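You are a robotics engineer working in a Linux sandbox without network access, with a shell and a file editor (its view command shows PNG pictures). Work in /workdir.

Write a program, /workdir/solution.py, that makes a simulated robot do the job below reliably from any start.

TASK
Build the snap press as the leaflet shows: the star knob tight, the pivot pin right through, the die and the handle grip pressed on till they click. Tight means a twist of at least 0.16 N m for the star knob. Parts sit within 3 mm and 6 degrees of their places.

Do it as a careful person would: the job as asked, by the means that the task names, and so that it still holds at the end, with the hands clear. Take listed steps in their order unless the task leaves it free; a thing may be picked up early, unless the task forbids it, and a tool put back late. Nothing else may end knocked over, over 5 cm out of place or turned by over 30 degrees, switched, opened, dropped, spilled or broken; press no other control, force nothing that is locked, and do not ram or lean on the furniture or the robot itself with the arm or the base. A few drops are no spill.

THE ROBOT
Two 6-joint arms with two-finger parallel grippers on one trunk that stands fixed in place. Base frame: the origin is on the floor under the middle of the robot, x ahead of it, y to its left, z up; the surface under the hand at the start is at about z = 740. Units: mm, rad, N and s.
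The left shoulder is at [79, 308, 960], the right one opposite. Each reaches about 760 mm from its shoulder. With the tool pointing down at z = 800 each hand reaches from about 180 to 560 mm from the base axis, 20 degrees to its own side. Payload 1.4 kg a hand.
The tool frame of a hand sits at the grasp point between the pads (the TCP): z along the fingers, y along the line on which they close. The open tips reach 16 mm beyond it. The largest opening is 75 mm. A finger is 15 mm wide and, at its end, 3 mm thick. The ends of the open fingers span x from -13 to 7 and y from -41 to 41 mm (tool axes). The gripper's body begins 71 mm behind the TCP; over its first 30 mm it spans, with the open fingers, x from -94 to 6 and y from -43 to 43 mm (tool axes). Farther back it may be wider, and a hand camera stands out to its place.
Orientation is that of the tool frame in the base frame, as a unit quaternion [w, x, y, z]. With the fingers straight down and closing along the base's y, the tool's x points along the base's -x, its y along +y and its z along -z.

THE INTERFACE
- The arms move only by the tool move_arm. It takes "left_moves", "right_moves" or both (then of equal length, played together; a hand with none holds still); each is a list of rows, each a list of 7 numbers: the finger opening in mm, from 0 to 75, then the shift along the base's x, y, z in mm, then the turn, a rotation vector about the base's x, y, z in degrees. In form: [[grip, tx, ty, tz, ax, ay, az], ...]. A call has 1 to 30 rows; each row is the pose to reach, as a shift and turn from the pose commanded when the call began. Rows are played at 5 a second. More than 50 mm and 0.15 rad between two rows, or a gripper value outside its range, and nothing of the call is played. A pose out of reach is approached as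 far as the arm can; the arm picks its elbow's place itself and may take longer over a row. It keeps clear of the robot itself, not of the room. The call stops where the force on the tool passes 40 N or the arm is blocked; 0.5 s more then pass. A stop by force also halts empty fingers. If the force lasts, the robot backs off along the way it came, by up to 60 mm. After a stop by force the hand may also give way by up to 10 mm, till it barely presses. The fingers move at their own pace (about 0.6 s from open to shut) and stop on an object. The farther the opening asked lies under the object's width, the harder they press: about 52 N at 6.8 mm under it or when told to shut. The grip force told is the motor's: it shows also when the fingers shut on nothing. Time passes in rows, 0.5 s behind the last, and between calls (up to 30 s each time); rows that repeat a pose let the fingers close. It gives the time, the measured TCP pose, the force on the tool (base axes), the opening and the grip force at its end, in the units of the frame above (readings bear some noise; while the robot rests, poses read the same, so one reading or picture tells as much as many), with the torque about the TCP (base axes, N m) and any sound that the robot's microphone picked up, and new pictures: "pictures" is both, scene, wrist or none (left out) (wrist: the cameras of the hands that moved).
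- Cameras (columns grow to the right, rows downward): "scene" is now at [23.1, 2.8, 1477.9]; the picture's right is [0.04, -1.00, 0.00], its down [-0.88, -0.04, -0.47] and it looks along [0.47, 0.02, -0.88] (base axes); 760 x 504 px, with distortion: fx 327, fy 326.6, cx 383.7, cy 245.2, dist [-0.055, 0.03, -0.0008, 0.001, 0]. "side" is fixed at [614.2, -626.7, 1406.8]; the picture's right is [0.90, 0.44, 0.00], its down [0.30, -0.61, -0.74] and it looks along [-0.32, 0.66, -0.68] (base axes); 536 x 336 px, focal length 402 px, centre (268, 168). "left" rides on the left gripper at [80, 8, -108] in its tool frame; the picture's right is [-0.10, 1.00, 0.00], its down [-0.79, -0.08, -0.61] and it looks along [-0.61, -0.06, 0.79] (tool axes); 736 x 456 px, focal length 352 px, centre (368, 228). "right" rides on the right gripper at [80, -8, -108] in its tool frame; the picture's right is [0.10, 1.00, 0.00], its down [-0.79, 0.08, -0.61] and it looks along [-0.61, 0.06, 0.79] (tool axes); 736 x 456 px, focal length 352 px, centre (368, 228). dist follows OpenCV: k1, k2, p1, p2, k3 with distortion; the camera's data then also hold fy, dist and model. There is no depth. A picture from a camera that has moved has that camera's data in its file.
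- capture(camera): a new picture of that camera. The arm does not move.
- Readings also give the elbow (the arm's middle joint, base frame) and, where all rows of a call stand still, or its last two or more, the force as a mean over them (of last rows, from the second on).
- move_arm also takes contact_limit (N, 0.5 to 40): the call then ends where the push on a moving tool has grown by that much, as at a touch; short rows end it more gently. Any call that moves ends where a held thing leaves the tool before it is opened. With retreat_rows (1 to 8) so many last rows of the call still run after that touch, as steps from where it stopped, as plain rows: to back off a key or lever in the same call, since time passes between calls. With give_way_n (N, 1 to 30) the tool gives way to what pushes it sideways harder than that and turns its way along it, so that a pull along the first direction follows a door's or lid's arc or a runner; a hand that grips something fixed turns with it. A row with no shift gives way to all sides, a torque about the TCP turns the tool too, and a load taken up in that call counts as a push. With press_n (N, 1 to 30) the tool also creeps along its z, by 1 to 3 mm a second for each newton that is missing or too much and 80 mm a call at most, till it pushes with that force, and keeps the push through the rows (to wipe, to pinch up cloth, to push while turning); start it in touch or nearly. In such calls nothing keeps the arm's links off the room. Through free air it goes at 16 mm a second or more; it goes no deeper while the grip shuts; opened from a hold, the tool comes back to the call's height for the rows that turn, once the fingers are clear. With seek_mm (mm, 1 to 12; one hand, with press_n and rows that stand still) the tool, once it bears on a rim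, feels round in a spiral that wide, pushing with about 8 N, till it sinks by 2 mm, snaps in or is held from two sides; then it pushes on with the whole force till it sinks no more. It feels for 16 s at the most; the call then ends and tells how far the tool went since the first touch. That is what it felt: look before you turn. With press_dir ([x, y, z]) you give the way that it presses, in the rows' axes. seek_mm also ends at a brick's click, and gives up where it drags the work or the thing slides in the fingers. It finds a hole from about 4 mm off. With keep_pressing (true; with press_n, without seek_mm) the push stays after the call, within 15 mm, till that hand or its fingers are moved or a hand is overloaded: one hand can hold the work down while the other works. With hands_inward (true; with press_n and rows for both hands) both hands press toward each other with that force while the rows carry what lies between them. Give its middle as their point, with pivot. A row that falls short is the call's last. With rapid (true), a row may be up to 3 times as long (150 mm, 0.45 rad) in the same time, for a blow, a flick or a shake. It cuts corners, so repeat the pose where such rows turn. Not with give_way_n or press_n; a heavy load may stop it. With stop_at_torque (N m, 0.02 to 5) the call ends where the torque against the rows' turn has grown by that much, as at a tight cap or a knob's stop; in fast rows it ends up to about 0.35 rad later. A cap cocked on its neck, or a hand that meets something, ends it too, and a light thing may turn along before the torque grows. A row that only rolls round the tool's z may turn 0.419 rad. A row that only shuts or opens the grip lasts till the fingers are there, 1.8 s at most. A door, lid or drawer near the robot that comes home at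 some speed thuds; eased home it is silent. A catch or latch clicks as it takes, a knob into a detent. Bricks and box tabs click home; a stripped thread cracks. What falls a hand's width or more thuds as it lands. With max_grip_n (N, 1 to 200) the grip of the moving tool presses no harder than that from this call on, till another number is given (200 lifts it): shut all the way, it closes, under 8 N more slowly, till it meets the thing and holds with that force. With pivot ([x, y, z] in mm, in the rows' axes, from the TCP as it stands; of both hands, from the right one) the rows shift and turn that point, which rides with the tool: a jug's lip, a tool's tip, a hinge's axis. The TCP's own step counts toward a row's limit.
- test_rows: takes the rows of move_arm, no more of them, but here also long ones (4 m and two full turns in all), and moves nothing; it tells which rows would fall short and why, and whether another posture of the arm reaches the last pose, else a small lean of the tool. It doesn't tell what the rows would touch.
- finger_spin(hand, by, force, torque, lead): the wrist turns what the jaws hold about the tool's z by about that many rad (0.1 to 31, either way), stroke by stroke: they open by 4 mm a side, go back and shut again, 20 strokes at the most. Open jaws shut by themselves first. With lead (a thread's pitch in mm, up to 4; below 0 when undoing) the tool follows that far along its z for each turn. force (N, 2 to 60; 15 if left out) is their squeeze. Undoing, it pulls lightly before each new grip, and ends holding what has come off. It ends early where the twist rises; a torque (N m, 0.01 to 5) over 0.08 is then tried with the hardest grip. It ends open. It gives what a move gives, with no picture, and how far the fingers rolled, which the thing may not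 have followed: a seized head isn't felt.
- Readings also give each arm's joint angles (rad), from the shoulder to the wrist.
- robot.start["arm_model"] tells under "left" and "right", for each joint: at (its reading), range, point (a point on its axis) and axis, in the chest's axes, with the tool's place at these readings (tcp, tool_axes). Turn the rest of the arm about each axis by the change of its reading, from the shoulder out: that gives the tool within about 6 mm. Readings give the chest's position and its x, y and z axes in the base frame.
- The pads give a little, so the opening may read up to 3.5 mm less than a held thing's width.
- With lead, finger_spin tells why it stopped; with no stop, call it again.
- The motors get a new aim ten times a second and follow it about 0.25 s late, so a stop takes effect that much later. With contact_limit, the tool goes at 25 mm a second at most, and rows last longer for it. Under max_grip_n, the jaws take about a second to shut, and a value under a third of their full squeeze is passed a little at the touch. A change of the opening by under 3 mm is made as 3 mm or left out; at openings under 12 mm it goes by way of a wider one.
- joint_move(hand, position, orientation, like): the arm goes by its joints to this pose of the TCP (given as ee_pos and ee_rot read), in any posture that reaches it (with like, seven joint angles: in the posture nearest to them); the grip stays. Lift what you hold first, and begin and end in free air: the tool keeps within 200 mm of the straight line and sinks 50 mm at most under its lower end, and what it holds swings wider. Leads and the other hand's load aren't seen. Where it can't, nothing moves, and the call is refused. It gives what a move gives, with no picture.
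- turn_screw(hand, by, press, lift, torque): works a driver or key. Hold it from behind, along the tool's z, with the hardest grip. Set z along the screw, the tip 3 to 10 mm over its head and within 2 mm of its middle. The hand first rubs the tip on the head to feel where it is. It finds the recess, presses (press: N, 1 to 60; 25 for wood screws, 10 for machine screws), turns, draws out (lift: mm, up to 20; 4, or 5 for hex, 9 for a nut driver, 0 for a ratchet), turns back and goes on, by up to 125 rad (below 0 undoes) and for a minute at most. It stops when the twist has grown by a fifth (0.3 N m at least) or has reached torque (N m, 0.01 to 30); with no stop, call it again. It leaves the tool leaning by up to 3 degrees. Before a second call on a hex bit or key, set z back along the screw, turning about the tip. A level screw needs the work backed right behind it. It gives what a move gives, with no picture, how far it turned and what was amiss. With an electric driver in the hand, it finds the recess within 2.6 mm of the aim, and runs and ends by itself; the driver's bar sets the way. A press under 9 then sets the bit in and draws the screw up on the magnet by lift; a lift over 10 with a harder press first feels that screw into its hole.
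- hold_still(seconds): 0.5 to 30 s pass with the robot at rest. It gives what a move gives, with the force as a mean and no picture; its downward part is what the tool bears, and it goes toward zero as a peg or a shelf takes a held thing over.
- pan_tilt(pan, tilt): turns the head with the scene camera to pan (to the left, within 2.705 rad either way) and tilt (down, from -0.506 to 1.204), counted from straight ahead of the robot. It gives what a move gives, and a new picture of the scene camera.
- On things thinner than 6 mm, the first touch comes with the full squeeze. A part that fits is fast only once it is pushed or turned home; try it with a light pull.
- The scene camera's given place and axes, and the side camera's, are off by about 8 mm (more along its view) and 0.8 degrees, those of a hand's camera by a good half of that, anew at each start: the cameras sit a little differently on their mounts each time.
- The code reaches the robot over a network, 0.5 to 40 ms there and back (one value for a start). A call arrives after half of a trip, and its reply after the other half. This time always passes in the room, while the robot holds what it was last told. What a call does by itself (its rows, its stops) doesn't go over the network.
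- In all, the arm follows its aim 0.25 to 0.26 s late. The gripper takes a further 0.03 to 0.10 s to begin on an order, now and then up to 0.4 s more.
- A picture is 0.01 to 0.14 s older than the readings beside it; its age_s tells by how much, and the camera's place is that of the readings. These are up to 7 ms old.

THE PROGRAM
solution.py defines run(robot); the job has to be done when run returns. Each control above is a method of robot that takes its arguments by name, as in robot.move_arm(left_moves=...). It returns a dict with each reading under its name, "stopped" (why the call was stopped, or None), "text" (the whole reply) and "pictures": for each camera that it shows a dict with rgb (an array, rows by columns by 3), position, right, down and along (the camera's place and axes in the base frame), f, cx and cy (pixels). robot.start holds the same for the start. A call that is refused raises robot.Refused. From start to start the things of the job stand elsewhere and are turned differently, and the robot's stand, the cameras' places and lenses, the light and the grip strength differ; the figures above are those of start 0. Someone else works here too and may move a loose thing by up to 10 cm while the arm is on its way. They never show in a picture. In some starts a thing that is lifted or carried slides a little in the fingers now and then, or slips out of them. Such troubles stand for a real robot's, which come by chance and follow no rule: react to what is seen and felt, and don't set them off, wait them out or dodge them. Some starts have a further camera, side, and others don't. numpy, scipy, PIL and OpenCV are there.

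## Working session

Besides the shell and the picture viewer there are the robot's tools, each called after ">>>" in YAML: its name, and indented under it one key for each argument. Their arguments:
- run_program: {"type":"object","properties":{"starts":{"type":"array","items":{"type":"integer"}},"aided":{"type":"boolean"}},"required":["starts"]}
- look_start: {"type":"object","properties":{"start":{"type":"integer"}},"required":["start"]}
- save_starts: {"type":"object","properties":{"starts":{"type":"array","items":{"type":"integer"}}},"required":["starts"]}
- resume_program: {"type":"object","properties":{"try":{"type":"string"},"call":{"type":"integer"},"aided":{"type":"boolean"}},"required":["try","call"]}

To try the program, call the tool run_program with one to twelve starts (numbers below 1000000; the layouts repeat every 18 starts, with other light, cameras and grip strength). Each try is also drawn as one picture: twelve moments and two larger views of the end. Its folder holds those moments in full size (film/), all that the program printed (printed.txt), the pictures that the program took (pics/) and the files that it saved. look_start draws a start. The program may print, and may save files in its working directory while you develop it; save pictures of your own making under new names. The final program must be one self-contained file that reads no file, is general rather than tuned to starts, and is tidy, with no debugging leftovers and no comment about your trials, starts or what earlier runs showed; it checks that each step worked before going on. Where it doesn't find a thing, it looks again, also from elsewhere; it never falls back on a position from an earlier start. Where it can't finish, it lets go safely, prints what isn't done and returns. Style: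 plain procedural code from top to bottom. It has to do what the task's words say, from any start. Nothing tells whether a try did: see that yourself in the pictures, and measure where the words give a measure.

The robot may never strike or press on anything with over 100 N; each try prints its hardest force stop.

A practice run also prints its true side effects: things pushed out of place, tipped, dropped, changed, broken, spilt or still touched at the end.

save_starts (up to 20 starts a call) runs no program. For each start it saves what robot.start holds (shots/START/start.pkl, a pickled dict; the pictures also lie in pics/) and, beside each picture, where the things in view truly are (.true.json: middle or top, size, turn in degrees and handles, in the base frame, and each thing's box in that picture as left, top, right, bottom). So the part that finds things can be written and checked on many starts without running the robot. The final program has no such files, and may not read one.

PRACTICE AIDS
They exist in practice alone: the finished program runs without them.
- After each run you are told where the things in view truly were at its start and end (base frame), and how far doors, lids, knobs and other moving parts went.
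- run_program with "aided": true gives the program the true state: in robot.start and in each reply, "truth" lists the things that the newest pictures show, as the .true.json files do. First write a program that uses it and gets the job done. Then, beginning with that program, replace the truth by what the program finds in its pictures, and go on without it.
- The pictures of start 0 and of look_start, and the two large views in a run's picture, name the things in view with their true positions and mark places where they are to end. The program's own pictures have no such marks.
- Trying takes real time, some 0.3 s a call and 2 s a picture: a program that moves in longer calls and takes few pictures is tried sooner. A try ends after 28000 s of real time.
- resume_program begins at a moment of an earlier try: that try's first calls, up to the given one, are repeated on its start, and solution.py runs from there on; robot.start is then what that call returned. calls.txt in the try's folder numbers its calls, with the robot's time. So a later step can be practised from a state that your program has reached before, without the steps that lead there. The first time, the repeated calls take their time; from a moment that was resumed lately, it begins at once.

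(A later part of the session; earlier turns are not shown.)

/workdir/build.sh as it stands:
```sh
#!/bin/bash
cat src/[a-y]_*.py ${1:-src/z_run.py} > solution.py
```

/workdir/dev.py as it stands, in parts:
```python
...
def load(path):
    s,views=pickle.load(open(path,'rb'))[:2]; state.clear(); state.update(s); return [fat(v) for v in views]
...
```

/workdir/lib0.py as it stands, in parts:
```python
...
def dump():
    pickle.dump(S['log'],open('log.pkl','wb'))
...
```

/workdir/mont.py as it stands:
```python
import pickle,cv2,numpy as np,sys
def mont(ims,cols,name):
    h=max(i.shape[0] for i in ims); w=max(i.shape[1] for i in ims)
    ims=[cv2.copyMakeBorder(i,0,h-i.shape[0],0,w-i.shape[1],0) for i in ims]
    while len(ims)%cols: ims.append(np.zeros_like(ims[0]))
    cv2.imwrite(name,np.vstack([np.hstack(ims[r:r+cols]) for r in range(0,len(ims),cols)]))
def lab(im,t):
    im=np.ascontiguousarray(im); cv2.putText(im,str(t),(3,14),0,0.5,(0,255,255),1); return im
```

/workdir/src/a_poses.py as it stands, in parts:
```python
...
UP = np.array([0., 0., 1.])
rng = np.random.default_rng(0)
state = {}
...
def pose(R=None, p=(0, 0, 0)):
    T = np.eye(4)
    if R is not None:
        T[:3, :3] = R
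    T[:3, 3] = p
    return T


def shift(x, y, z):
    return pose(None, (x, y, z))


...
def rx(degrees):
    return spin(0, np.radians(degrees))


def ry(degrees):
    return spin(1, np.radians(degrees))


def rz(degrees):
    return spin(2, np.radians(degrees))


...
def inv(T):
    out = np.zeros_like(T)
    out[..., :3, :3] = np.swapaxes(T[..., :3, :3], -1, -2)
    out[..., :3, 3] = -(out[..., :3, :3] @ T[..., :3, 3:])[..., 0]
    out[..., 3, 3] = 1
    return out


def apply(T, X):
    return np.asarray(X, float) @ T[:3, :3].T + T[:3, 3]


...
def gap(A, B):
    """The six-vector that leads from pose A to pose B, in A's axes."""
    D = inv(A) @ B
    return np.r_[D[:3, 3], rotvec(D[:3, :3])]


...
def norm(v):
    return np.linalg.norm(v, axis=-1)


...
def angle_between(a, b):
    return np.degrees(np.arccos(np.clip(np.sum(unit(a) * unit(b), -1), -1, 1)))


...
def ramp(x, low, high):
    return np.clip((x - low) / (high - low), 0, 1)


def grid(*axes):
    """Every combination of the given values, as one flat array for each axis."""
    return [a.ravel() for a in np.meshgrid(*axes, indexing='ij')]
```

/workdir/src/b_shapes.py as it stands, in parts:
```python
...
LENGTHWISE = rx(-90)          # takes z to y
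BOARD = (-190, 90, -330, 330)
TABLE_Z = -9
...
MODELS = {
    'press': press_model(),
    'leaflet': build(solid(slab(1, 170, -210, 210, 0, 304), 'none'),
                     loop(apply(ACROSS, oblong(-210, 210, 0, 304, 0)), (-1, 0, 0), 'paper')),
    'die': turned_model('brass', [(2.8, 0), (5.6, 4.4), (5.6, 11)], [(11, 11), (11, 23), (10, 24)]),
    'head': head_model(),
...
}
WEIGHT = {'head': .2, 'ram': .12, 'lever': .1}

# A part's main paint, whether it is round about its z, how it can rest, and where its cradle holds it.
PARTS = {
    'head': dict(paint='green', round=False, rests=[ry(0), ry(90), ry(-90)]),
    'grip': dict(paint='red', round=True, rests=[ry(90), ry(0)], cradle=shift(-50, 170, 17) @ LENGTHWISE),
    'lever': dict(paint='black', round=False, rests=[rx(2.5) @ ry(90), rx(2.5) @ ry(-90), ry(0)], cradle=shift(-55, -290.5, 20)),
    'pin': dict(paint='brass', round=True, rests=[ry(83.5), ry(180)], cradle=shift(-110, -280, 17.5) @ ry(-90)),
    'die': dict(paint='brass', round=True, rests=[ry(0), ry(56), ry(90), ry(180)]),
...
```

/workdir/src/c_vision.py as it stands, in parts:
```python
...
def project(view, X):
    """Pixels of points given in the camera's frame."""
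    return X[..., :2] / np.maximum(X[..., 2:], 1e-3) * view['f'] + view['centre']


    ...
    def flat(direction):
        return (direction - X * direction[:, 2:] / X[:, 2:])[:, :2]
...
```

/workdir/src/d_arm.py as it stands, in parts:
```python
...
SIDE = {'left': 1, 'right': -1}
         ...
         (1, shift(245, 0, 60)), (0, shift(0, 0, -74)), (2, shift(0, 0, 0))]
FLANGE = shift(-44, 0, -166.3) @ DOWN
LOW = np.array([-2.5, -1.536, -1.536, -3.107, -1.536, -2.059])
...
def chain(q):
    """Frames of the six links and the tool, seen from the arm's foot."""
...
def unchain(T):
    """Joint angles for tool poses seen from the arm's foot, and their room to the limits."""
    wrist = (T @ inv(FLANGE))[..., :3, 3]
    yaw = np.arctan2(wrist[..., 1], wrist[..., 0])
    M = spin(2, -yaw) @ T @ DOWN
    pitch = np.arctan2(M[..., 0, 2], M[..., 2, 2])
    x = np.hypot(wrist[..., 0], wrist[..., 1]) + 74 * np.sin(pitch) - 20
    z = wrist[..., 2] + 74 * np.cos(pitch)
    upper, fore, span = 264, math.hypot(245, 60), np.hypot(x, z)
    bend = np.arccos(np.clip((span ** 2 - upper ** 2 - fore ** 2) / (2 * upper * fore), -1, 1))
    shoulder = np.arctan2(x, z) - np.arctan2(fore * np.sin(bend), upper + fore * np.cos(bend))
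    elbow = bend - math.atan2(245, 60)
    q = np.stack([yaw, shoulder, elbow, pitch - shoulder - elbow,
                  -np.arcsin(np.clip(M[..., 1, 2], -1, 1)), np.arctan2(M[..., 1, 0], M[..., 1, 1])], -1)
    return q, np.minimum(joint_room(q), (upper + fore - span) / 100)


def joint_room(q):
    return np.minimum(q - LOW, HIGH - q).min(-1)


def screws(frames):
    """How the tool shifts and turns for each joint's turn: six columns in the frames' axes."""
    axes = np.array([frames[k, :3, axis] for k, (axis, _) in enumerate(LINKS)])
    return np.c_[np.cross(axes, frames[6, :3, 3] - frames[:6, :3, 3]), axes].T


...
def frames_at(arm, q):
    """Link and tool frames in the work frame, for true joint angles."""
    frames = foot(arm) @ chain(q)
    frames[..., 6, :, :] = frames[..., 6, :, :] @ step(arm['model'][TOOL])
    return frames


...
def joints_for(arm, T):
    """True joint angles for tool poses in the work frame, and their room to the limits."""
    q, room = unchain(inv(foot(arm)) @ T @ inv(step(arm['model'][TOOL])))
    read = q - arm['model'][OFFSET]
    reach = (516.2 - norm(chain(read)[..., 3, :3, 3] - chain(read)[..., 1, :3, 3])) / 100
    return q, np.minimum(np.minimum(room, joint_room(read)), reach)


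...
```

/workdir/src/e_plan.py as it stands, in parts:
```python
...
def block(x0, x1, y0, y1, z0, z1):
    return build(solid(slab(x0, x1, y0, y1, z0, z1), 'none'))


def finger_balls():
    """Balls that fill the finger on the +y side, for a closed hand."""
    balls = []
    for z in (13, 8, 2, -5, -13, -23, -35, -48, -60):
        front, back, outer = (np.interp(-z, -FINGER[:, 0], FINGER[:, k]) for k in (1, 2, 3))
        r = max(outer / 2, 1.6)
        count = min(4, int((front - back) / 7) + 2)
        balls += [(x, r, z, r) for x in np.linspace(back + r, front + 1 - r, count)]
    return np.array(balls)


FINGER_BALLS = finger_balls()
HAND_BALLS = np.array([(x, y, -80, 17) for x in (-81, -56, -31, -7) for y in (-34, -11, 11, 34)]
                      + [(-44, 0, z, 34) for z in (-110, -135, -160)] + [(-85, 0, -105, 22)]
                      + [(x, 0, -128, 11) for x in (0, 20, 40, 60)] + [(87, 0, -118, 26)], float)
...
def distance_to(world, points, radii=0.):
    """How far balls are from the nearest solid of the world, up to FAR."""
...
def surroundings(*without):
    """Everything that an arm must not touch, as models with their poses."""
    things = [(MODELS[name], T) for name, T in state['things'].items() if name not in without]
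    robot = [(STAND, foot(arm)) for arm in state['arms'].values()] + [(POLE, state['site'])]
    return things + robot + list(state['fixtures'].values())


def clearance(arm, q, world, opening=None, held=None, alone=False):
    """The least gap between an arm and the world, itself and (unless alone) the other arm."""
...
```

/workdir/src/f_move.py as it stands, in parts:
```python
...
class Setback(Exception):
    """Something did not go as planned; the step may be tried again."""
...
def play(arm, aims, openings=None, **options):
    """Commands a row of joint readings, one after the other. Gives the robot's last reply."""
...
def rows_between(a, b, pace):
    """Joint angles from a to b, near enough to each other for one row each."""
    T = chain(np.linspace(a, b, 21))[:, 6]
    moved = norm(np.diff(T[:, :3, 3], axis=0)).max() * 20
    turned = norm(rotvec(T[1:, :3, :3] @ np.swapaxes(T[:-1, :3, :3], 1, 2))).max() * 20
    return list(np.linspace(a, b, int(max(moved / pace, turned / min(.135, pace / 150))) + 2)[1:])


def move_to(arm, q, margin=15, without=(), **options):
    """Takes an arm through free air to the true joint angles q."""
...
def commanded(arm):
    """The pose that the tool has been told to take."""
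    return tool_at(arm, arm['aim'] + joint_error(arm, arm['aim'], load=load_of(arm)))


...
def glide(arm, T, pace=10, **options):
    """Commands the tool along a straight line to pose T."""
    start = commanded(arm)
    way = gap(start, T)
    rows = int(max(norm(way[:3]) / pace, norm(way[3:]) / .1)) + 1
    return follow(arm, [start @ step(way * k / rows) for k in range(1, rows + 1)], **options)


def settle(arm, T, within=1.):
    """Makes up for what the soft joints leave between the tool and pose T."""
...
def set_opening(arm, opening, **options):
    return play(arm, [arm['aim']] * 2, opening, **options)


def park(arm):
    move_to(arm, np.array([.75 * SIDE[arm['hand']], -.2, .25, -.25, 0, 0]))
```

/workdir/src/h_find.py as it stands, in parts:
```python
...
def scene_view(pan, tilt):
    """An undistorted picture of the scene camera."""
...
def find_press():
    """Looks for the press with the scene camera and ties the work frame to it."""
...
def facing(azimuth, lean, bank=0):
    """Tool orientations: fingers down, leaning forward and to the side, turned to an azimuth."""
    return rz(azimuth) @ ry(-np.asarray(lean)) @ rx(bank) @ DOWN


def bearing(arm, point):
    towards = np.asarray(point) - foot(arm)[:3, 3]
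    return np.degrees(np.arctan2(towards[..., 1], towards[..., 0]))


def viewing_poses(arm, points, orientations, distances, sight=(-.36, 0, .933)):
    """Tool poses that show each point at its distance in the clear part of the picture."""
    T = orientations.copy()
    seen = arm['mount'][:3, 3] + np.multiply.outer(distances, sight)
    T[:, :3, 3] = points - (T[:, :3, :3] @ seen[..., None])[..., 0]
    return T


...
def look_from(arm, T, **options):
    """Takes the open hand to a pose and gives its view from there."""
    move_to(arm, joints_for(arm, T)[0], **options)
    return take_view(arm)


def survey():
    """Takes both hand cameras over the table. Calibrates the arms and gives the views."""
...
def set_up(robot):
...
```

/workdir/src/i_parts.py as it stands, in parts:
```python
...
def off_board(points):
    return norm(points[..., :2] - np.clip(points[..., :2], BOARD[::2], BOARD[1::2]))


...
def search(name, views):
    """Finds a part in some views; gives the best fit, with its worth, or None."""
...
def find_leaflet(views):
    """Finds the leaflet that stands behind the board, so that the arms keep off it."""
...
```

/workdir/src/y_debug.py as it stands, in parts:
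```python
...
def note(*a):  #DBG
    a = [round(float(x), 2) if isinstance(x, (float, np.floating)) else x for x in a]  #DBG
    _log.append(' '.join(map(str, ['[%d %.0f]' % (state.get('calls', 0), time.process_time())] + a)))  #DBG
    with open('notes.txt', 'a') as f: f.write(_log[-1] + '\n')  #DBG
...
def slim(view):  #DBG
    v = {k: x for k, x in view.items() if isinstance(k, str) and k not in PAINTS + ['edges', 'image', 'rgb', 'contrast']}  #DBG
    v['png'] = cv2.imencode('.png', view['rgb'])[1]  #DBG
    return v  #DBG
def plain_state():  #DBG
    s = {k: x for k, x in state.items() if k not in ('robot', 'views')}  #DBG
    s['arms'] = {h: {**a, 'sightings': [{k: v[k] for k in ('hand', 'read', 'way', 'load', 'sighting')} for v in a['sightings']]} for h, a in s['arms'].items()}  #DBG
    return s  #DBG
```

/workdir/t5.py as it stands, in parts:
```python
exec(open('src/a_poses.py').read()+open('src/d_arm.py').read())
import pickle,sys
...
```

```bash
cd /workdir
cat > body.py <<'EOF'

def run(robot):
    set_up(robot)
    state['fixtures']['unseen'] = block(200, 2000, -2000, 2000, 0, 140), np.eye(4)
    for arm in state['arms'].values():
        park(arm)
    scene = find_press()
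    state['fixtures']['unseen'] = block(-300, 2000, -2000, 2000, 0, 125), np.eye(4)
    state['things']['leaflet'] = find_leaflet([scene])
    views = [scene] + survey()
    left, right = state['arms']['left'], state['arms']['right']
    shots = []
    for roll in (0, 90, -90):
        move_to(right, joints_for(right, shift(-100, -60, 260) @ facing(30, 40) @ rz(roll))[0])
        for az, lean, d in ((-80, 50, 380), (-50, 25, 330)):
            T = viewing_poses(left, apply(right['T'], [[-20, 0, -100]]), facing([az], [lean]), [d])[0]
            q, room = joints_for(left, T)
            note(roll, az, room)
            if room > 0:
                shots.append(look_from(left, T))
        shots.append(scene_view(-.3, 1.0))
    pickle.dump((plain_state(), [slim(v) for v in shots]), open('shots.pkl', 'wb'))
    pickle.dump((plain_state(), [slim(v) for v in views]), open('survey.pkl', 'wb'))
    park(left); park(right)
    del state['fixtures']['unseen']
    for name in PARTS:
        found = search(name, views)
        state['things'][name] = found['T']
    log = []
    K = np.array([80, 80, 80, 10, 10, 10.])
    for hand, lean, bank, mode in (('left', 35, 0, 'own'), ('left', 20, 25, 'own'), ('right', 35, 0, 'press'), ('right', 35, 0, 'seek')):
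        arm = state['arms'][hand]
        spots = np.array(grid(np.arange(-150, -40, 20), np.arange(0, 200, 20) * SIDE[hand], [0.])).T
        T = np.array([pose(None, p + UP * 25) @ facing(bearing(arm, p), lean, bank) for p in spots])
        q, room = joints_for(arm, T)
        gaps = clearance(arm, q, [w for w in surroundings() if w is not state['fixtures']['table']], 0)
        k = np.argmax(np.minimum(gaps, 35) + 100 * np.minimum(room, .15) - norm(spots) * .02)
        T = T[k]
        note(hand, lean, mode, spots[k], gaps[k], room[k])
        move_to(arm, joints_for(arm, shift(0, 0, 50) @ T)[0])
        set_opening(arm, 0)
        glide(arm, T); settle(arm, T)
        glide(arm, shift(0, 0, -15) @ commanded(arm), 2)
        base = arm['aim'].copy()
        def report(tag, reply):
            tip = apply(arm['T'], [[5, 0, 13.8], [-5.5, 0, 13.8]])[:, 2].min()
            note('  ', tag, 'tip', tip, 'xy', arm['T'][:2, 3] - T[:2, 3], 'F', arm['force'], 'M', arm['moment'], reply['stopped'])
            log.append((hand, mode, arm['aim'], arm['read'], reply[hand + '_contact_force'], reply[hand + '_moment']))
        if mode == 'own':
            for F in [(0, 0, -f) for f in (3, 6, 9, 12, 15)] + [(5, 0, -15), (0, 5, -15), (-5, 0, -15), (0, -5, -15)] + [(0, 0, -f) for f in (18, 22, 26, 30, 20, 10, 0)]:
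                frames = frames_at(arm, arm['q'])
                tip = frames[6, :3, :3] @ [0, 0, 13.8]
                tau = screws(frames).T @ np.r_[F, np.cross(tip, F)] / 1000
                reply = play(arm, rows_between(arm['aim'], base + tau / K, 10) + [base + tau / K] * 2)
                report(F, reply)
                if reply['stopped']: break
        else:
            down = state['site'][:3, :3].T @ -UP
            for f in (10, 25):
                more = dict(seek_mm=3) if mode == 'seek' else {}
                reply = play(arm, [arm['aim']] * (2 if more else 20), press_n=f, press_dir=down.tolist(), **more)
                report(f, reply)
                note(reply['text'])
                note(list(reply))
        arm['aim'] = arm['read']
        glide(arm, shift(0, 0, 70) @ arm['T'])
        report('up', set_opening(arm, 75))
        note('   off', gap(commanded(arm), arm['T']))
        park(arm)
    pickle.dump(log, open('log.pkl', 'wb'))
EOF
./build.sh body.py
```

```text
(no output)
```

>>> run_program:
  starts: [28]

```text
start 28: the program crashed; ended at 263 s after 130 calls; force stops 2, the hardest at 41 N; side effects: none; picture: runs/015_start28/film.png
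truly, at the start (base frame, mm): press head middle [554.0, -107.0, 792.0], turned -108.0 degrees; return spring middle [280.0, 238.0, 750.0], turned -90.0 degrees; press ram middle [332.0, 213.0, 794.0], turned 153.0 degrees; press lever middle [430.0, -87.0, 769.0], turned 74.0 degrees; pivot pin middle [350.0, -130.0, 767.0], turned -90.0 degrees; lower die middle [361.0, 457.0, 761.0], turned 100.0 degrees; star knob middle [324.0, -78.0, 760.0], turned -86.0 degrees; handle grip middle [435.0, 370.0, 766.0], turned 177.0 degrees; snap press work board middle [435.0, 150.0, 759.0], turned -90.0 degrees; snap press base middle [485.0, 153.0, 814.0], turned -90.0 degrees
truly, at the end (base frame, mm): press head middle [554.0, -107.0, 792.0], turned -108.0 degrees; return spring middle [280.0, 238.0, 750.0], turned -90.0 degrees; press ram middle [439.0, 102.0, 760.0], turned 179.0 degrees; press lever middle [431.0, -87.0, 769.0], turned 71.0 degrees; pivot pin middle [351.0, -130.0, 767.0], turned -90.0 degrees; lower die middle [362.0, 457.0, 761.0], turned 100.0 degrees; star knob middle [325.0, -78.0, 760.0], turned -86.0 degrees; handle grip middle [436.0, 370.0, 766.0], turned 178.0 degrees; snap press work board middle [436.0, 150.0, 759.0], turned -90.0 degrees; snap press base middle [492.0, 146.0, 814.0], turned -86.0 degrees; snap press leaflet middle [740.0, 192.0, 873.0], turned -88.0 degrees; folded orange pouch middle [460.0, 715.0, 749.0], turned -96.0 degrees
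truly, parts that move: pink mailer right inner wall turns from 90 (shut) to 0 (open) degrees: 0 at the start, 0 to 0 on the way, 0 at the end
Traceback (most recent call last):
  File "solution.py", line 1538, in run
    move_to(arm, joints_for(arm, shift(0, 0, 50) @ T)[0])
    ~~~~~~~^^^^^^^^^^^^^^^^^^^^^^^^^^^^^^^^^^^^^^^^^^^^^^
  File "solution.py", line 843, in move_to
    raise Setback('the %s arm was stopped: %s' % (arm['hand'], reply['stopped']))
<run_path>.Setback: the right arm was stopped: stopped in row 29 (right hand): the force on the tool passed its limit at 40 N (the readings are from after the stop); the commanded pose is now the measured one
```

```bash
cd /workdir && grep -v -e sight -e ' try' runs/015_start28/notes.txt | cut -c1-220; tail -12 runs/015_start28/calls.txt | cut -c1-200
```

```text
[2 2] press [0.58 0.5  0.29 0.26 0.23] [0.67 0.67 0.67 0.67 0.67 0.67 0.16 0.67 0.16 0.67 0.68 0.09] 390
[2 2] leaflet [0.52 0.43 0.41 0.28 0.28] [0.52 0.52 0.52 0.52 0.52] [158.68  36.99  -9.09] 2.84
[16 5] mount left 0.65 [ 1.61  6.48 -2.78 -0.01 -0.01 -0.  ]
[16 6] misfit [2.11 1.16 2.85 0.67 2.44 0.59 2.2  2.13 5.27 1.14 1.23 0.77]
[30 10] mount right 0.56 [ 0.1  -3.18 -8.51 -0.01  0.01 -0.01]
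[30 11] misfit [1.55 0.71 0.58 1.19 1.15 1.26 2.37 0.45 0.81 0.99 1.59 1.83 0.28]
[31 11] 0 -80 -1.02
[31 11] 0 -50 -0.64
[32 11] 90 -80 -0.71
[32 11] 90 -50 -0.6
[33 11] -90 -80 -0.91
[33 11] -90 -50 -0.67
[35 14]   cradle grip 0.75
[35 14]   cradle lever 0.68
[35 14]   cradle pin 0.62
[35 28] left 35 own [-110.  180.    0.] 33.15 0.43
[41 28]    (0, 0, -3) tip 3.05 xy [4.73 0.92] F [-4.51 -0.64 13.  ] M [0.03 0.04 0.03] None
[42 28]    (0, 0, -6) tip 2.63 xy [4.42 1.15] F [-3.4   0.34 14.8 ] M [ 0.01  0.08 -0.04] None
[43 28]    (0, 0, -9) tip 2.3 xy [4.21 0.2 ] F [-5.1  -0.04 17.6 ] M [-0.04  0.06 -0.01] None
[44 28]    (0, 0, -12) tip 1.36 xy [2.85 0.12] F [-3.51 -1.06 21.1 ] M [-0.01  0.    0.  ] None
[45 28]    (0, 0, -15) tip 0.8 xy [ 2.25 -0.17] F [-4.11 -0.65 21.7 ] M [-0.03 -0.04 -0.03] None
[46 28]    (5, 0, -15) tip 2.33 xy [5.48 0.06] F [-6.2   0.38 20.4 ] M [-0.05  0.09 -0.09] None
[47 28]    (0, 5, -15) tip 0.7 xy [3.23 2.23] F [-4.66 -4.64 22.  ] M [-0.12 -0.01 -0.05] None
[48 28] STOP left None ["left hand out of reach, approached as far as the arm can: row 1 (row 1: the arm would meet the robot's body; short by 8.0 mm and 0.035 rad)"] [-3.15 -3.96 22.2 ] [ 0.09  0.31  1.05 -2.    0.03 -0
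[48 28]    (-5, 0, -15) tip 0.69 xy [3.26 2.27] F [-3.15 -3.96 22.2 ] M [-0.1   0.01 -0.03] None
[49 28] STOP left None ["left hand out of reach, approached as far as the arm can: row 1 (row 1: the arm would meet the robot's body; short by 9.0 mm and 0.035 rad)"] [-3.06 -4.86 21.6 ] [ 0.09  0.31  1.05 -2.    0.03 -0
[49 28]    (0, -5, -15) tip 0.69 xy [3.26 2.27] F [-3.06 -4.86 21.6 ] M [-0.1   0.02 -0.04] None
[50 28] STOP left None ["left hand out of reach, approached as far as the arm can: row 1 (row 1: the arm would meet the robot's body; short by 10.0 mm and 0.035 rad)"] [-2.26 -4.47 22.3 ] [ 0.09  0.31  1.05 -2.    0.03 -
[50 28]    (0, 0, -18) tip 0.69 xy [3.26 2.27] F [-2.26 -4.47 22.3 ] M [-0.14  0.   -0.02] None
[51 28] STOP left None ["left hand out of reach, approached as far as the arm can: row 1 (row 1: the arm would meet the robot's body; short by 10.0 mm and 0.035 rad)"] [-4.05 -4.35 22.1 ] [ 0.09  0.31  1.05 -2.    0.03 -
[51 28]    (0, 0, -22) tip 0.69 xy [3.26 2.27] F [-4.05 -4.35 22.1 ] M [-0.15 -0.01 -0.05] None
[52 28] STOP left None ["left hand out of reach, approached as far as the arm can: row 1 (row 1: the arm would meet the robot's body; short by 10.0 mm and 0.035 rad)"] [-3.25 -4.36 21.3 ] [ 0.09  0.31  1.05 -2.    0.03 -
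[52 28]    (0, 0, -26) tip 0.69 xy [3.26 2.27] F [-3.25 -4.36 21.3 ] M [-0.1  -0.02 -0.02] None
[53 28] STOP left None ["left hand out of reach, approached as far as the arm can: row 1 (row 1: the arm would meet the robot's body; short by 10.0 mm and 0.035 rad)"] [-1.75 -3.98 22.3 ] [ 0.09  0.31  1.05 -2.    0.03 -
[53 28]    (0, 0, -30) tip 0.69 xy [3.26 2.27] F [-1.75 -3.98 22.3 ] M [-0.17 -0.02 -0.02] None
[54 28] STOP left None ["left hand out of reach, approached as far as the arm can: row 1 (row 1: the arm would meet the robot's body; short by 9.0 mm and 0.035 rad)"] [-2.85 -3.67 21.7 ] [ 0.09  0.31  1.05 -2.    0.03 -0
[54 28]    (0, 0, -20) tip 0.69 xy [3.26 2.27] F [-2.85 -3.67 21.7 ] M [-0.13  0.   -0.03] None
[55 28] STOP left None ["left hand out of reach, approached as far as the arm can: row 1 (row 1: the arm would meet the robot's body; short by 9.0 mm and 0.035 rad)"] [-3.25 -4.36 21.7 ] [ 0.09  0.31  1.05 -2.    0.03 -0
[55 28]    (0, 0, -10) tip 0.69 xy [3.26 2.27] F [-3.25 -4.36 21.7 ] M [-0.14  0.01 -0.03] None
[56 28] STOP left None ["left hand out of reach, approached as far as the arm can: row 1 (row 1: the arm would meet the robot's body; short by 7.0 mm and 0.017 rad)"] [-3.84 -3.35 23.5 ] [ 0.09  0.31  1.06 -2.01  0.03 -0
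[56 28]    (0, 0, 0) tip 0.62 xy [3.11 2.21] F [-3.84 -3.35 23.5 ] M [-0.13  0.03 -0.03] None
[58 28]    up tip 31.9 xy [-70.81  12.3 ] F [-0.  -0.1  0.3] M [ 0.02 -0.    0.05] None
[58 28]    off [ 81.18  16.26 -11.84  -0.07   0.28   0.02]
[59 28] left 20 own [-110.    0.    0.] 31.93 0.94
[69 28]    (0, 0, -3) tip 2.25 xy [1.98 0.13] F [-1.89  0.62  9.3 ] M [0.   0.01 0.  ] None
[70 28]    (0, 0, -6) tip 1.83 xy [ 1.74 -0.07] F [-1.82 -1.88 11.3 ] M [ 0.02 -0.02  0.08] None
[71 28]    (0, 0, -9) tip 1.2 xy [ 1.3  -0.11] F [-3.81 -1.15 16.1 ] M [0.11 0.02 0.07] None
[72 28]    (0, 0, -12) tip 0.67 xy [ 1.14 -0.78] F [-4.69  0.86 21.5 ] M [0.   0.06 0.08] None
[73 28]    (0, 0, -15) tip -0.03 xy [ 0.98 -1.01] F [-3.4   0.34 23.9 ] M [0.08 0.07 0.04] None
[74 28]    (5, 0, -15) tip 1.33 xy [ 2.11 -0.36] F [-6.41 -1.02 17.2 ] M [0.19 0.07 0.03] None
[75 28]    (0, 5, -15) tip -3.28 xy [-1.39  1.66] F [-5.36 -5.13 28.2 ] M [ 0.06  0.06 -0.04] None
[76 28]    (-5, 0, -15) tip -3.11 xy [-2.22 -0.11] F [-2.2  -0.37 28.3 ] M [ 0.18 -0.02  0.05] None
[77 28]    (0, -5, -15) tip 1.11 xy [ 0.95 -3.75] F [-2.07  2.53 18.4 ] M [0.26 0.01 0.01] None
[78 28]    (0, 0, -18) tip -0.92 xy [ 0.33 -2.46] F [-3.9   0.35 28.1 ] M [0.13 0.11 0.  ] None
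[79 28]    (0, 0, -22) tip -4.17 xy [-1.11 -1.16] F [-3.69  1.15 31.8 ] M [0.08 0.09 0.06] None
[80 28]    (0, 0, -26) tip -5.18 xy [-2.05 -0.73] F [-5.5  -0.23 34.7 ] M [0.19 0.05 0.07] None
[81 28] STOP left stopped in row 3 (left hand): the force on the tool passed its limit at 41 N (the readings are from after the stop); the commanded pose is now the measured one [] [ 1.29 -0.92  2.2 ] [-0.69  0.57  0.52 
[81 28]    (0, 0, -30) tip 4.87 xy [2.01 4.96] F [ 1.29 -0.92  2.2 ] M [ 0.05  0.01 -0.03] stopped in row 3 (left hand): the force on the tool passed its limit at 41 N (the readings are from after the stop); the commande
[83 28]    up tip 60.89 xy [-5.1   1.37] F [-0.49  0.61 -0.1 ] M [0.   0.   0.02] None
[83 28]    off [  7.65 -11.96   6.77   0.04   0.02  -0.01]
[84 28] right 35 press [-90.   0.   0.] 35.72 0.79
[94 28]    10 tip -0.26 xy [14.44 23.75] F [-1.33 -2.28  7.6 ] M [-0.02  0.03  0.02] None
[94 28] t: 240.8
left_ee_pos: [217.8, 450.1, 1015.6]
left_ee_rot: [0.106, -0.368, 0.923, 0.034]
left_contact_force: [-0.9, -0.8, 0.4]
left_mean force: [0.08, -0.32, -0.54]
left_moment: [0.04, 0.01, 0.02]
left_grip_width: 74.5
left_grasp_force: 0.0
left_joint angles: [-0.771, -0.232, 0.0, 1.873, 1.279, 1.553, -0.009]
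left_elbow: [30.9, 272.1, 1216.9]
right_ee_pos: [404.8, 178.5, 769.6]
right_ee_rot: [0.316, -0.403, 0.838, 0.187]
right_contact_force: [-1.3, -2.3, 7.6]
right_mean force: [-2.76, -3.74, 8.29]
right_moment: [-0.02, 0.03, 0.02]
right_grip_width: 0.0
right_grasp_force: 45.1
right_joint angles: [0.934, 0.993, 0.0, 1.354, 0.042, 1.539, 0.051]
right_elbow: [203.3, -106.1, 1104.0]
right joints allow a turn about the tool's z of: [1.92, -2.094]
chest position: [-0.1, -0.0, 959.9]
chest axes: [[1.0, 0.0, 0.0001], [0.0, 1.0, 0.0001], [-0.0001, -0.0001, 1.0]]
head pan, tilt: [-0.3, 1.0]
stops so far: 1, the hardest at 41 N
[94 28] ['stopped', 'text', 't', 'left_ee_pos', 'left_ee_rot', 'left_contact_force', 'left_mean force', 'left_moment', 'left_grip_width', 'left_grasp_force', 'left_joint angles', 'left_elbow', 'right_ee_pos', 'right_ee_r
[95 28]    25 tip -5.0 xy [39.15 76.98] F [-3.44 -2.96 20.  ] M [-0.88  0.56  0.11] None
[95 28] t: 245.3
left_ee_pos: [217.8, 450.1, 1015.7]
left_ee_rot: [0.106, -0.368, 0.923, 0.034]
left_contact_force: [-0.6, 0.0, -0.5]
left_mean force: [0.11, -0.33, -0.54]
left_moment: [0.03, 0.02, -0.01]
left_grip_width: 74.5
left_grasp_force: 0.1
left_joint angles: [-0.771, -0.232, 0.0, 1.873, 1.279, 1.553, -0.009]
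left_elbow: [30.9, 272.1, 1216.9]
right_ee_pos: [429.1, 231.6, 765.2]
right_ee_rot: [0.399, -0.394, 0.79, 0.247]
right_contact_force: [-3.4, -3.0, 20.0]
right_mean force: [-4.4, -4.38, 15.78]
right_moment: [-0.89, 0.55, 0.11]
right_grip_width: 0.0
right_grasp_force: 45.5
right_joint angles: [0.944, 1.138, 0.0, 1.239, -0.211, 1.511, 0.052]
right_elbow: [212.0, -90.0, 1070.9]
right joints allow a turn about the tool's z of: [1.92, -2.094]
chest position: [-0.3, -0.2, 959.9]
chest axes: [[1.0, 0.0, 0.0003], [0.0, 1.0, 0.0002], [-0.0003, -0.0002, 1.0]]
head pan, tilt: [-0.3, 1.0]
stops so far: 1, the hardest at 41 N
[95 28] ['stopped', 'text', 't', 'left_ee_pos', 'left_ee_rot', 'left_contact_force', 'left_mean force', 'left_moment', 'left_grip_width', 'left_grasp_force', 'left_joint angles', 'left_elbow', 'right_ee_pos', 'right_ee_r
[97 28]    up tip 1.03 xy [-5.08 58.88] F [-4.67  2.26  9.6 ] M [-0.11 -0.38 -0.06] None
[97 28]    off [74.56 24.95  4.86 -0.06  0.15 -0.01]
[99 28] right 35 seek [-90.   0.   0.] 35.72 0.79
[100 29] STOP right stopped in row 29 (right hand): the force on the tool passed its limit at 40 N (the readings are from after the stop); the commanded pose is now the measured one [] [0.21 0.5  0.6 ] [ 0.8   0.84 -0.1 
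119 231.8 s move_arm
120 232.7 s move_arm
121 233.4 s move_arm
122 234.1 s move_arm
123 236.2 s move_arm
124 240.8 s move_arm
125 245.3 s move_arm
126 247.2 s move_arm
127 248.7 s move_arm
128 255.4 s move_arm
129 256.7 s move_arm
130 263.0 s move_arm
```

View /workdir/runs/015_start28/film.png

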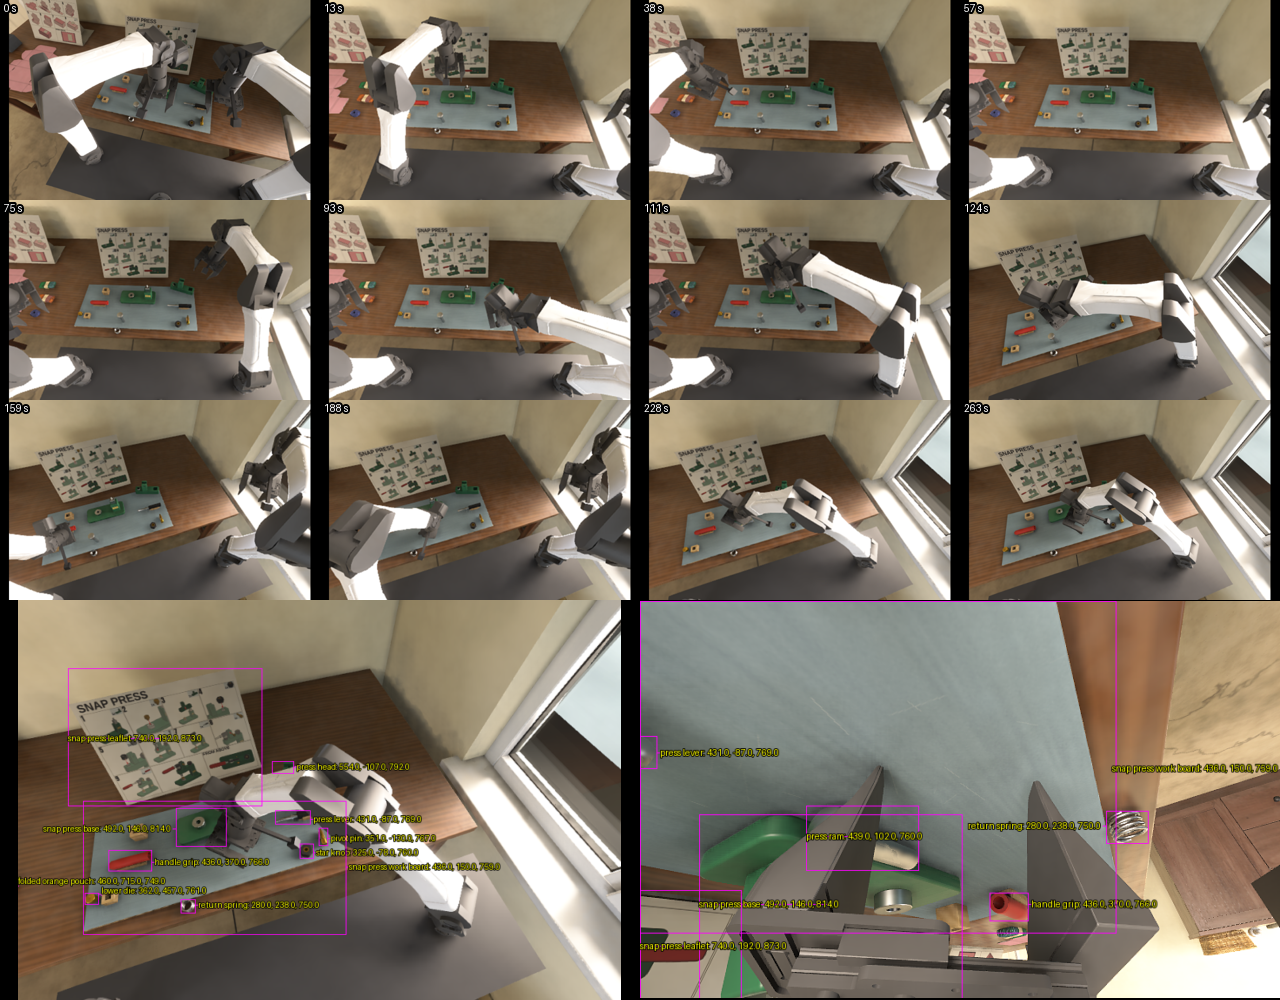

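```bash
cd /workdir
cat > t14.py <<'EOF'
from dev import *
views=load('runs/015_start28/shots.pkl')
ims=[]
for v in views:
    k=4
    im=cv2.resize(v['rgb'][:,:,::-1],None,fx=k,fy=k,interpolation=cv2.INTER_CUBIC)
    c,r=v['arms'][1]
    X=apply(inv(v['camera']),c[0]); uv=project(v,X)
    for p,x,rr in zip(uv,X,r):
        cv2.circle(im,((p+.5)*k).astype(int).tolist(),int(rr*v['f']/x[2]*k),(0,255,255),1,cv2.LINE_AA)
    m=(uv[:-8].mean(0)*k).astype(int)
    ims.append(im[max(m[1]-260,0):m[1]+300,max(m[0]-220,0):m[0]+420])
cv2.imwrite('v/a.png',np.hstack(ims))
EOF
python3 t14.py
```

```text
(no output)
```

View /workdir/v/a.png

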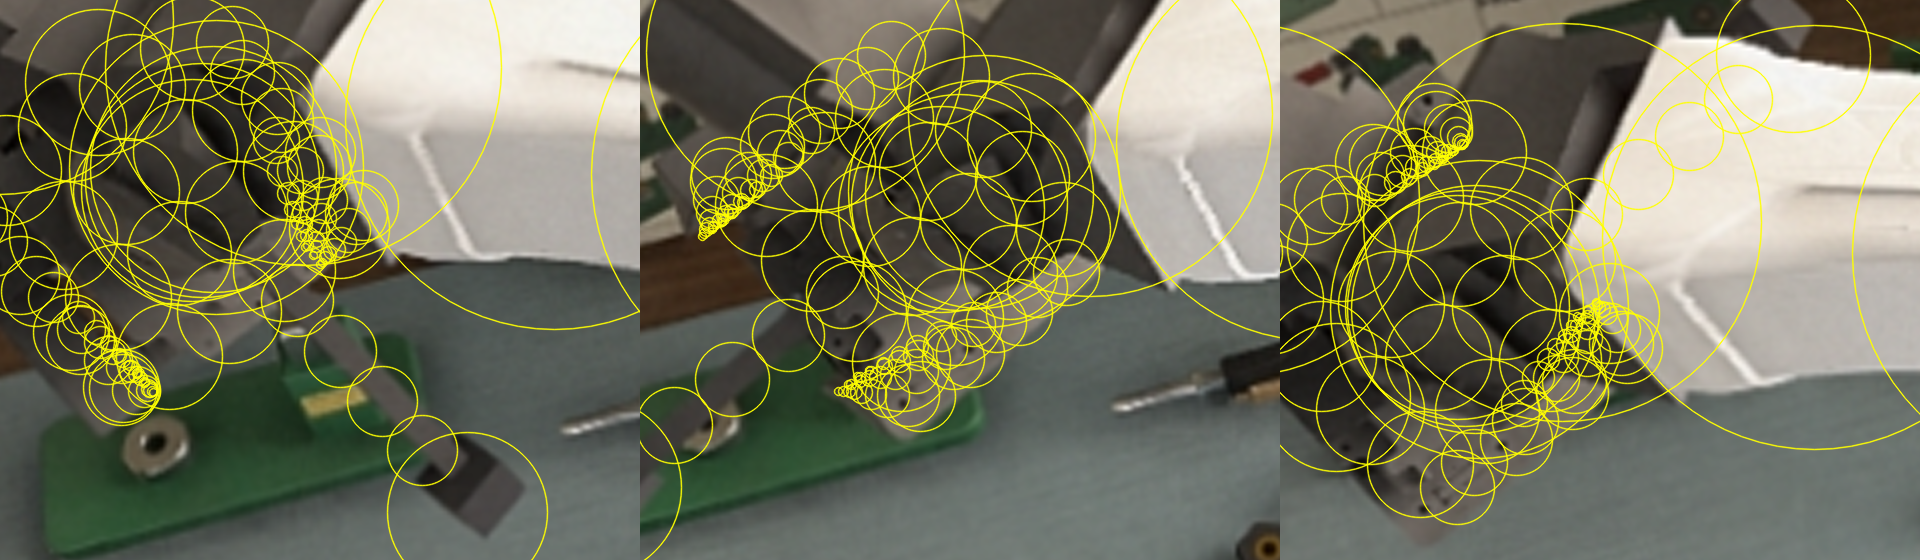

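```bash
cd /workdir && python3 - <<'EOF'
import re
p='src/e_plan.py'; s=open(p).read()
s=s.replace("(13, 8, 2, -5, -13, -23, -35, -48, -60)","(12.5, 8, 2, -5, -13, -23, -35, -48, -70)")
open(p,'w').write(s)
p='src/d_arm.py'; s=open(p).read()
s=s.replace("""    reach = (516.2 - norm(chain(read)[..., 3, :3, 3] - chain(read)[..., 1, :3, 3])) / 100
    return q, np.minimum(np.minimum(room, joint_room(read)), reach)""",
"""    span = np.sqrt(UPPER ** 2 + FORE ** 2 + 2 * UPPER * FORE * np.cos(read[..., 2] + CROOK))
    return q, np.minimum(np.minimum(room, joint_room(read)), (UPPER + FORE - span) / 100)""")
s=s.replace("""    upper, fore, span = 264, math.hypot(245, 60), np.hypot(x, z)
    bend = np.arccos(np.clip((span ** 2 - upper ** 2 - fore ** 2) / (2 * upper * fore), -1, 1))
    shoulder = np.arctan2(x, z) - np.arctan2(fore * np.sin(bend), upper + fore * np.cos(bend))
    elbow = bend - math.atan2(245, 60)
""","""    span = np.hypot(x, z)
    bend = np.arccos(np.clip((span ** 2 - UPPER ** 2 - FORE ** 2) / (2 * UPPER * FORE), -1, 1))
    shoulder = np.arctan2(x, z) - np.arctan2(FORE * np.sin(bend), UPPER + FORE * np.cos(bend))
    elbow = bend - CROOK
""")
s=s.replace("(upper + fore - span) / 100)","(UPPER + FORE - span) / 100)")
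s=s.replace("FLANGE = shift","UPPER, FORE, CROOK = 264, math.hypot(245, 60), math.atan2(245, 60)\nFLANGE = shift")
open(p,'w').write(s)
EOF
cat > src/j_grasp.py <<'EOF'


# ------------------------------------------------------------------ choosing grasps

# Faces to hold a part by: a frame whose y is the line of closing, the width there, and the x and z ranges.
HOLDS = {
    'die': [(np.eye(4), 22, (0, 0), (14, 21))],
    'head': [(shift(0, 62, 0), 28, (-12, 12), (40, 80)), (rz(90), 30, (52, 72), (40, 82)), (rz(90), 38, (25, 95), (8, 24))],
    'knob': [(np.eye(4), 31, (0, 0), (12, 19))],
    'spring': [(np.eye(4), 28, (0, 0), (8, 14))],
    'ram': [(np.eye(4), 29, (0, 0), (83, 87)), (np.eye(4), 16.2, (0, 0), (62, 76))],
    'lever': [(rz(90), 11.4, (22, 54), (-2, 8)), (rx(90), 24, (0, 0), (-54, -24))] * 2
             + [(LENGTHWISE @ rz(a), 10.9, (0, 0), (82, 98)) for a in range(0, 180, 20)],
    'pin': [(np.eye(4), 15, (0, 0), (41, 48))],
    'grip': [(np.eye(4), 23, (0, 0), (25, 85))],
}
# For each part: what takes it, its place there, and how far it goes in from the first touch.
SEATS = {
    'die': ('press', shift(0, 40, 18.3), 11),
    'head': ('press', shift(0, -60, 85), 45),
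    'knob': ('press', shift(0, -60, 115), 15),
    'spring': ('head', shift(0, 100, 30), 4),
    'ram': ('head', shift(0, 100, -30), 80),
    'lever': ('head', shift(0, 62, 73), 26),
    'pin': ('head', shift(21.5, 62, 73) @ ry(-90), 36.5),
    'grip': ('lever', shift(0, 75.6, 0) @ LENGTHWISE, 45),
}
HOLDERS = {'die': [shift(-130, 270, 5)], 'ram': [shift(30, 200, 0)]}
PAD = np.array([(x, 0, z) for x, z in zip(*grid(np.arange(-12, 4, 1.5), np.arange(-5, 12.6, 1.5))) if x > .7 * z - 13])
WIDER = 16


def placed(poses, points):
    """Points carried by each of several poses."""
    return points @ np.swapaxes(poses[..., :3, :3], -1, -2) + poses[..., None, :3, 3]


@functools.lru_cache(None)
def grasps_of(name):
    """Ways to hold a part: tool poses in its frame, their widths, and how sure a hold each gives."""
    part, found, mirror = [(MODELS[name], np.eye(4))], [], np.array([[[1, 1, 1]], [[1, -1, 1]]])
    n = (500 if PARTS[name]['round'] else 6000) // len(HOLDS[name])
    for frame, width, across, along in HOLDS[name]:
        G = ry(rng.uniform(0, 360, n)) @ rz(rng.choice([0, 180], n))
        on_pad = np.c_[rng.uniform(-3, 1, n), np.zeros(n), rng.uniform(0, 10, n)]
        G[:, :3, 3] = np.c_[rng.uniform(*across, n), np.zeros(n), rng.uniform(*along, n)]
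        G[:, :3, 3] -= (G[:, :3, :3] @ on_pad[..., None])[..., 0]
        G = frame @ G
        fingers_ = ((FINGER_BALLS[:, :3] + [0, width / 2, 0]) * mirror).reshape(-1, 3)
        free = np.min([distance_to(part, placed(G @ shift(0, 0, back), fingers_), np.tile(FINGER_BALLS[:, 3], 2)).min(1)
                       for back in (2, -12, -30)], 0) > -.8
        G = G[free & (distance_to(part, placed(G, HAND_BALLS[:, :3]), HAND_BALLS[:, 3]).min(1) > 8)]
        touch = np.all([distance_to(part, placed(G, pad)) < .3 for pad in (PAD + [0, width / 2, 0]) * mirror], 0)
        share = touch / np.maximum(touch.sum(1, keepdims=True), 1)
        centre = share @ PAD
        extent = np.sum(share * norm(PAD - centre[:, None]), 1)
        overhang = norm((placed(inv(G), BALANCE.get(name, MODELS[name]['middle'])[None])[:, 0] - centre) * [1, 0, 1])
        sure = ramp(extent, 1.5, 4.5) * ramp(centre[:, 2], 12.5, 8) / (1 + overhang * WEIGHT.get(name, .03) / (extent + .1) / 3)
        found.append((G[sure > .25], np.full(np.sum(sure > .25), float(width)), sure[sure > .25]))
    return [np.concatenate(column) for column in zip(*found)]


def turns_of(name):
    return rz(np.arange(0, 360, 15)) if PARTS[name]['round'] else np.eye(4)[None]


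def seat_of(name):
    receiver, T, _ = SEATS[name]
    return state['things'][receiver] @ T


def way_in(name):
    """Poses that a part passes on its way into its seat."""
    T, depth = seat_of(name), SEATS[name][2]
    return [T, T @ shift(0, 0, depth + 20)] + [T @ rz(40), T @ rz(-40)] * (name == 'knob')


def way_up(T):
    return [T, shift(0, 0, 45) @ T]


def ease(arm, name, way, G, widths):
    """How easily each grasp lets an arm take a part along a way and let go of it at that way's first pose.

    Gives a figure from 0 to 1 for each grasp, and the tool's pose at the best turn of a round part.
    """
    T = turns_of(name)[:, None] @ G
    tools = np.array([P @ T for P in way] + [way[0] @ T @ shift(0, 0, -back) for back in (15, 45)])
    q, room = joints_for(arm, tools)
    room = room.min(0) * (np.ptp(q, axis=0).max(-1) < 1.8)
    score = (room > .04) * (.25 + .75 * ramp(room, .04, .35))
    lowest = placed(tools[0], HAND_BALLS[-1:, :3])[..., 0, 2] - HAND_BALLS[-1, 3]
    score *= (lowest > TABLE_Z) * (tools[0, ..., 2, 2] < .2)
    world = surroundings(name)
    for width in np.unique(widths):
        k = np.nonzero(score * (widths == width))
        for first in range(0, len(k[0]), 300):
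            some = k[0][first:first + 300], k[1][first:first + 300]
            gaps = clearance(arm, q[:, some[0], some[1]].reshape(-1, 6), world, width + WIDER, alone=True)
            gaps = gaps.reshape(len(tools), -1).min(0)
            score[some] *= (gaps > .3) * (.3 + .7 * ramp(gaps, .3, 4))
    return score.max(0), tools[0, score.argmax(0), np.arange(len(G))]


def spare_places(name, count):
    """Random poses in which a part can be put down on a free part of the board."""
    rests = [rest for rest in PARTS[name]['rests'] if name not in HOLDERS or rest[2, 2] < .1]
    T = rz(rng.uniform(0, 360, 40 * count)) @ np.array(rests)[rng.integers(0, len(rests), 40 * count)]
    T = T @ pose(None, -MODELS[name]['middle'])
    T[:, :2, 3] += rng.uniform((-175, -300), (60, 300), (len(T), 2))
    T[:, 2, 3] -= placed(T, MODELS[name]['V'])[..., 2].min(1)
    skin = placed(T, MODELS[name]['skin'])
    others = [(MODELS[other], P) for other, P in state['things'].items() if other != name]
    free = (distance_to(others, skin).min(1) > 25) & (off_board(skin * 1.08).max(1) == 0)
    return list(T[free][:count]) + HOLDERS.get(name, [])


def plan_carry(name):
    """The next carry that brings a part nearer its seat: the arm, the grasp, the tool's pose at the part, and
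    where to put it down for another grasp (None where it goes straight to its seat)."""
    G, widths, sure = grasps_of(name)
    arms = list(state['arms'].values())

    def options(way, among=np.ones((2, len(G)), bool)):
        score, tools = np.zeros(among.shape), np.zeros(among.shape + (4, 4))
        for k, arm in enumerate(arms):
            if among[k].any():
                score[k, among[k]], tools[k, among[k]] = ease(arm, name, way, G[among[k]], widths[among[k]])
        return score, tools
    (start, tools), goal = options(way_up(state['things'][name])), options(way_in(name))[0]
    routes = [(start * goal * sure, None)]
    if routes[0][0].max() < .12:
        wanted = np.zeros(start.shape, bool)
        for score in (start, goal):
            wanted.flat[np.argsort(-score * sure * rng.uniform(.5, 1, score.shape), None)[:len(G) // 4]] = True
        places = spare_places(name, 25 if PARTS[name]['round'] else 120)
        there = np.array([options(way_up(T), wanted & (start + goal > 0))[0] for T in places])
        onward = (there * goal * sure).max((1, 2))
        if not (there * start).max((1, 2)) @ onward:
            there = np.array([options(way_up(T))[0] for T in places])
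            onward = np.array([np.max(np.minimum((mine * there * sure).max((1, 2)), onward)) for mine in there]) / 10
        routes += [(np.minimum(start * mine * sure, further) / 3 + .01 * start * mine * sure * further, T)
                   for mine, further, T in zip(there, onward, places)]
    score, place = max(routes, key=lambda route: route[0].max())
    k, j = np.unravel_index(score.argmax(), score.shape)
    note('plan', name, arms[k]['hand'], 'direct' if place is None else place[:3, 3], 'score', score[k, j], 'start', start[k, j], 'goal', goal[k, j], 'sure', sure[j], 'w', widths[j], 'lean', angle_between(-UP, tools[k, j, :3, 2]), 'best', start.max(1), goal.max(1))  #DBG
    if not score[k, j]:
        raise Setback('no way to hold the ' + name)
    return arms[k], G[j], widths[j], tools[k, j], place
EOF
python3 - <<'EOF'
p='/workdir/src/b_shapes.py'; s=open(p).read()
s=s.replace("WEIGHT = {'head': .2, 'ram': .12, 'lever': .1}","WEIGHT = {'head': .2, 'ram': .12, 'lever': .1}\nBALANCE = {'head': np.array([0., 53, 24]), 'ram': np.array([0., 0, 52]), 'lever': np.array([0., 40, 0])}")
open(p,'w').write(s)
EOF
ls runs/*/survey.pkl; cat t11.py | head -30
```

```text
runs/010_start18/survey.pkl
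runs/010_start19/survey.pkl
runs/010_start20/survey.pkl
runs/011_start21/survey.pkl
runs/011_start23/survey.pkl
runs/011_start24/survey.pkl
runs/011_start26/survey.pkl
runs/011_start27/survey.pkl
runs/011_start29/survey.pkl
runs/011_start30/survey.pkl
runs/011_start31/survey.pkl
runs/011_start33/survey.pkl
runs/011_start34/survey.pkl
runs/013_start22/survey.pkl
runs/013_start25/survey.pkl
runs/014_start22/survey.pkl
runs/014_start25/survey.pkl
runs/015_start28/survey.pkl
from dev import *
import dev,sys
verbose=len(sys.argv)>2
if not verbose: dev.note=lambda *a: print(*a) if a[0]=='leaflet' else None
for r in sys.argv[1].split(','):
    d=glob.glob(f'runs/01[01]_start{r}')[0]; views=load(d+'/survey.pkl'); tr=truth(int(r)); t0=time.time()
    state['fixtures']={'table':state['fixtures']['table']}
    state['things']['leaflet']=find_leaflet(views[:1]); line=[]
    for name in PARTS:
        f=search(name,views)
        if f is None: line.append(name+' NONE'); continue
        state['things'][name]=f['T']; e=middle_of(name,f['T'])-tr[name][0]
        line.append('%s %.2f e%.1f t%.0f/%d'%(name,f['worth'],norm(e),angle_between(UP,f['T'][:3,2]),tr[name][1]))
    print(r,'%.0fs'%(time.time()-t0),' | '.join(line))
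```

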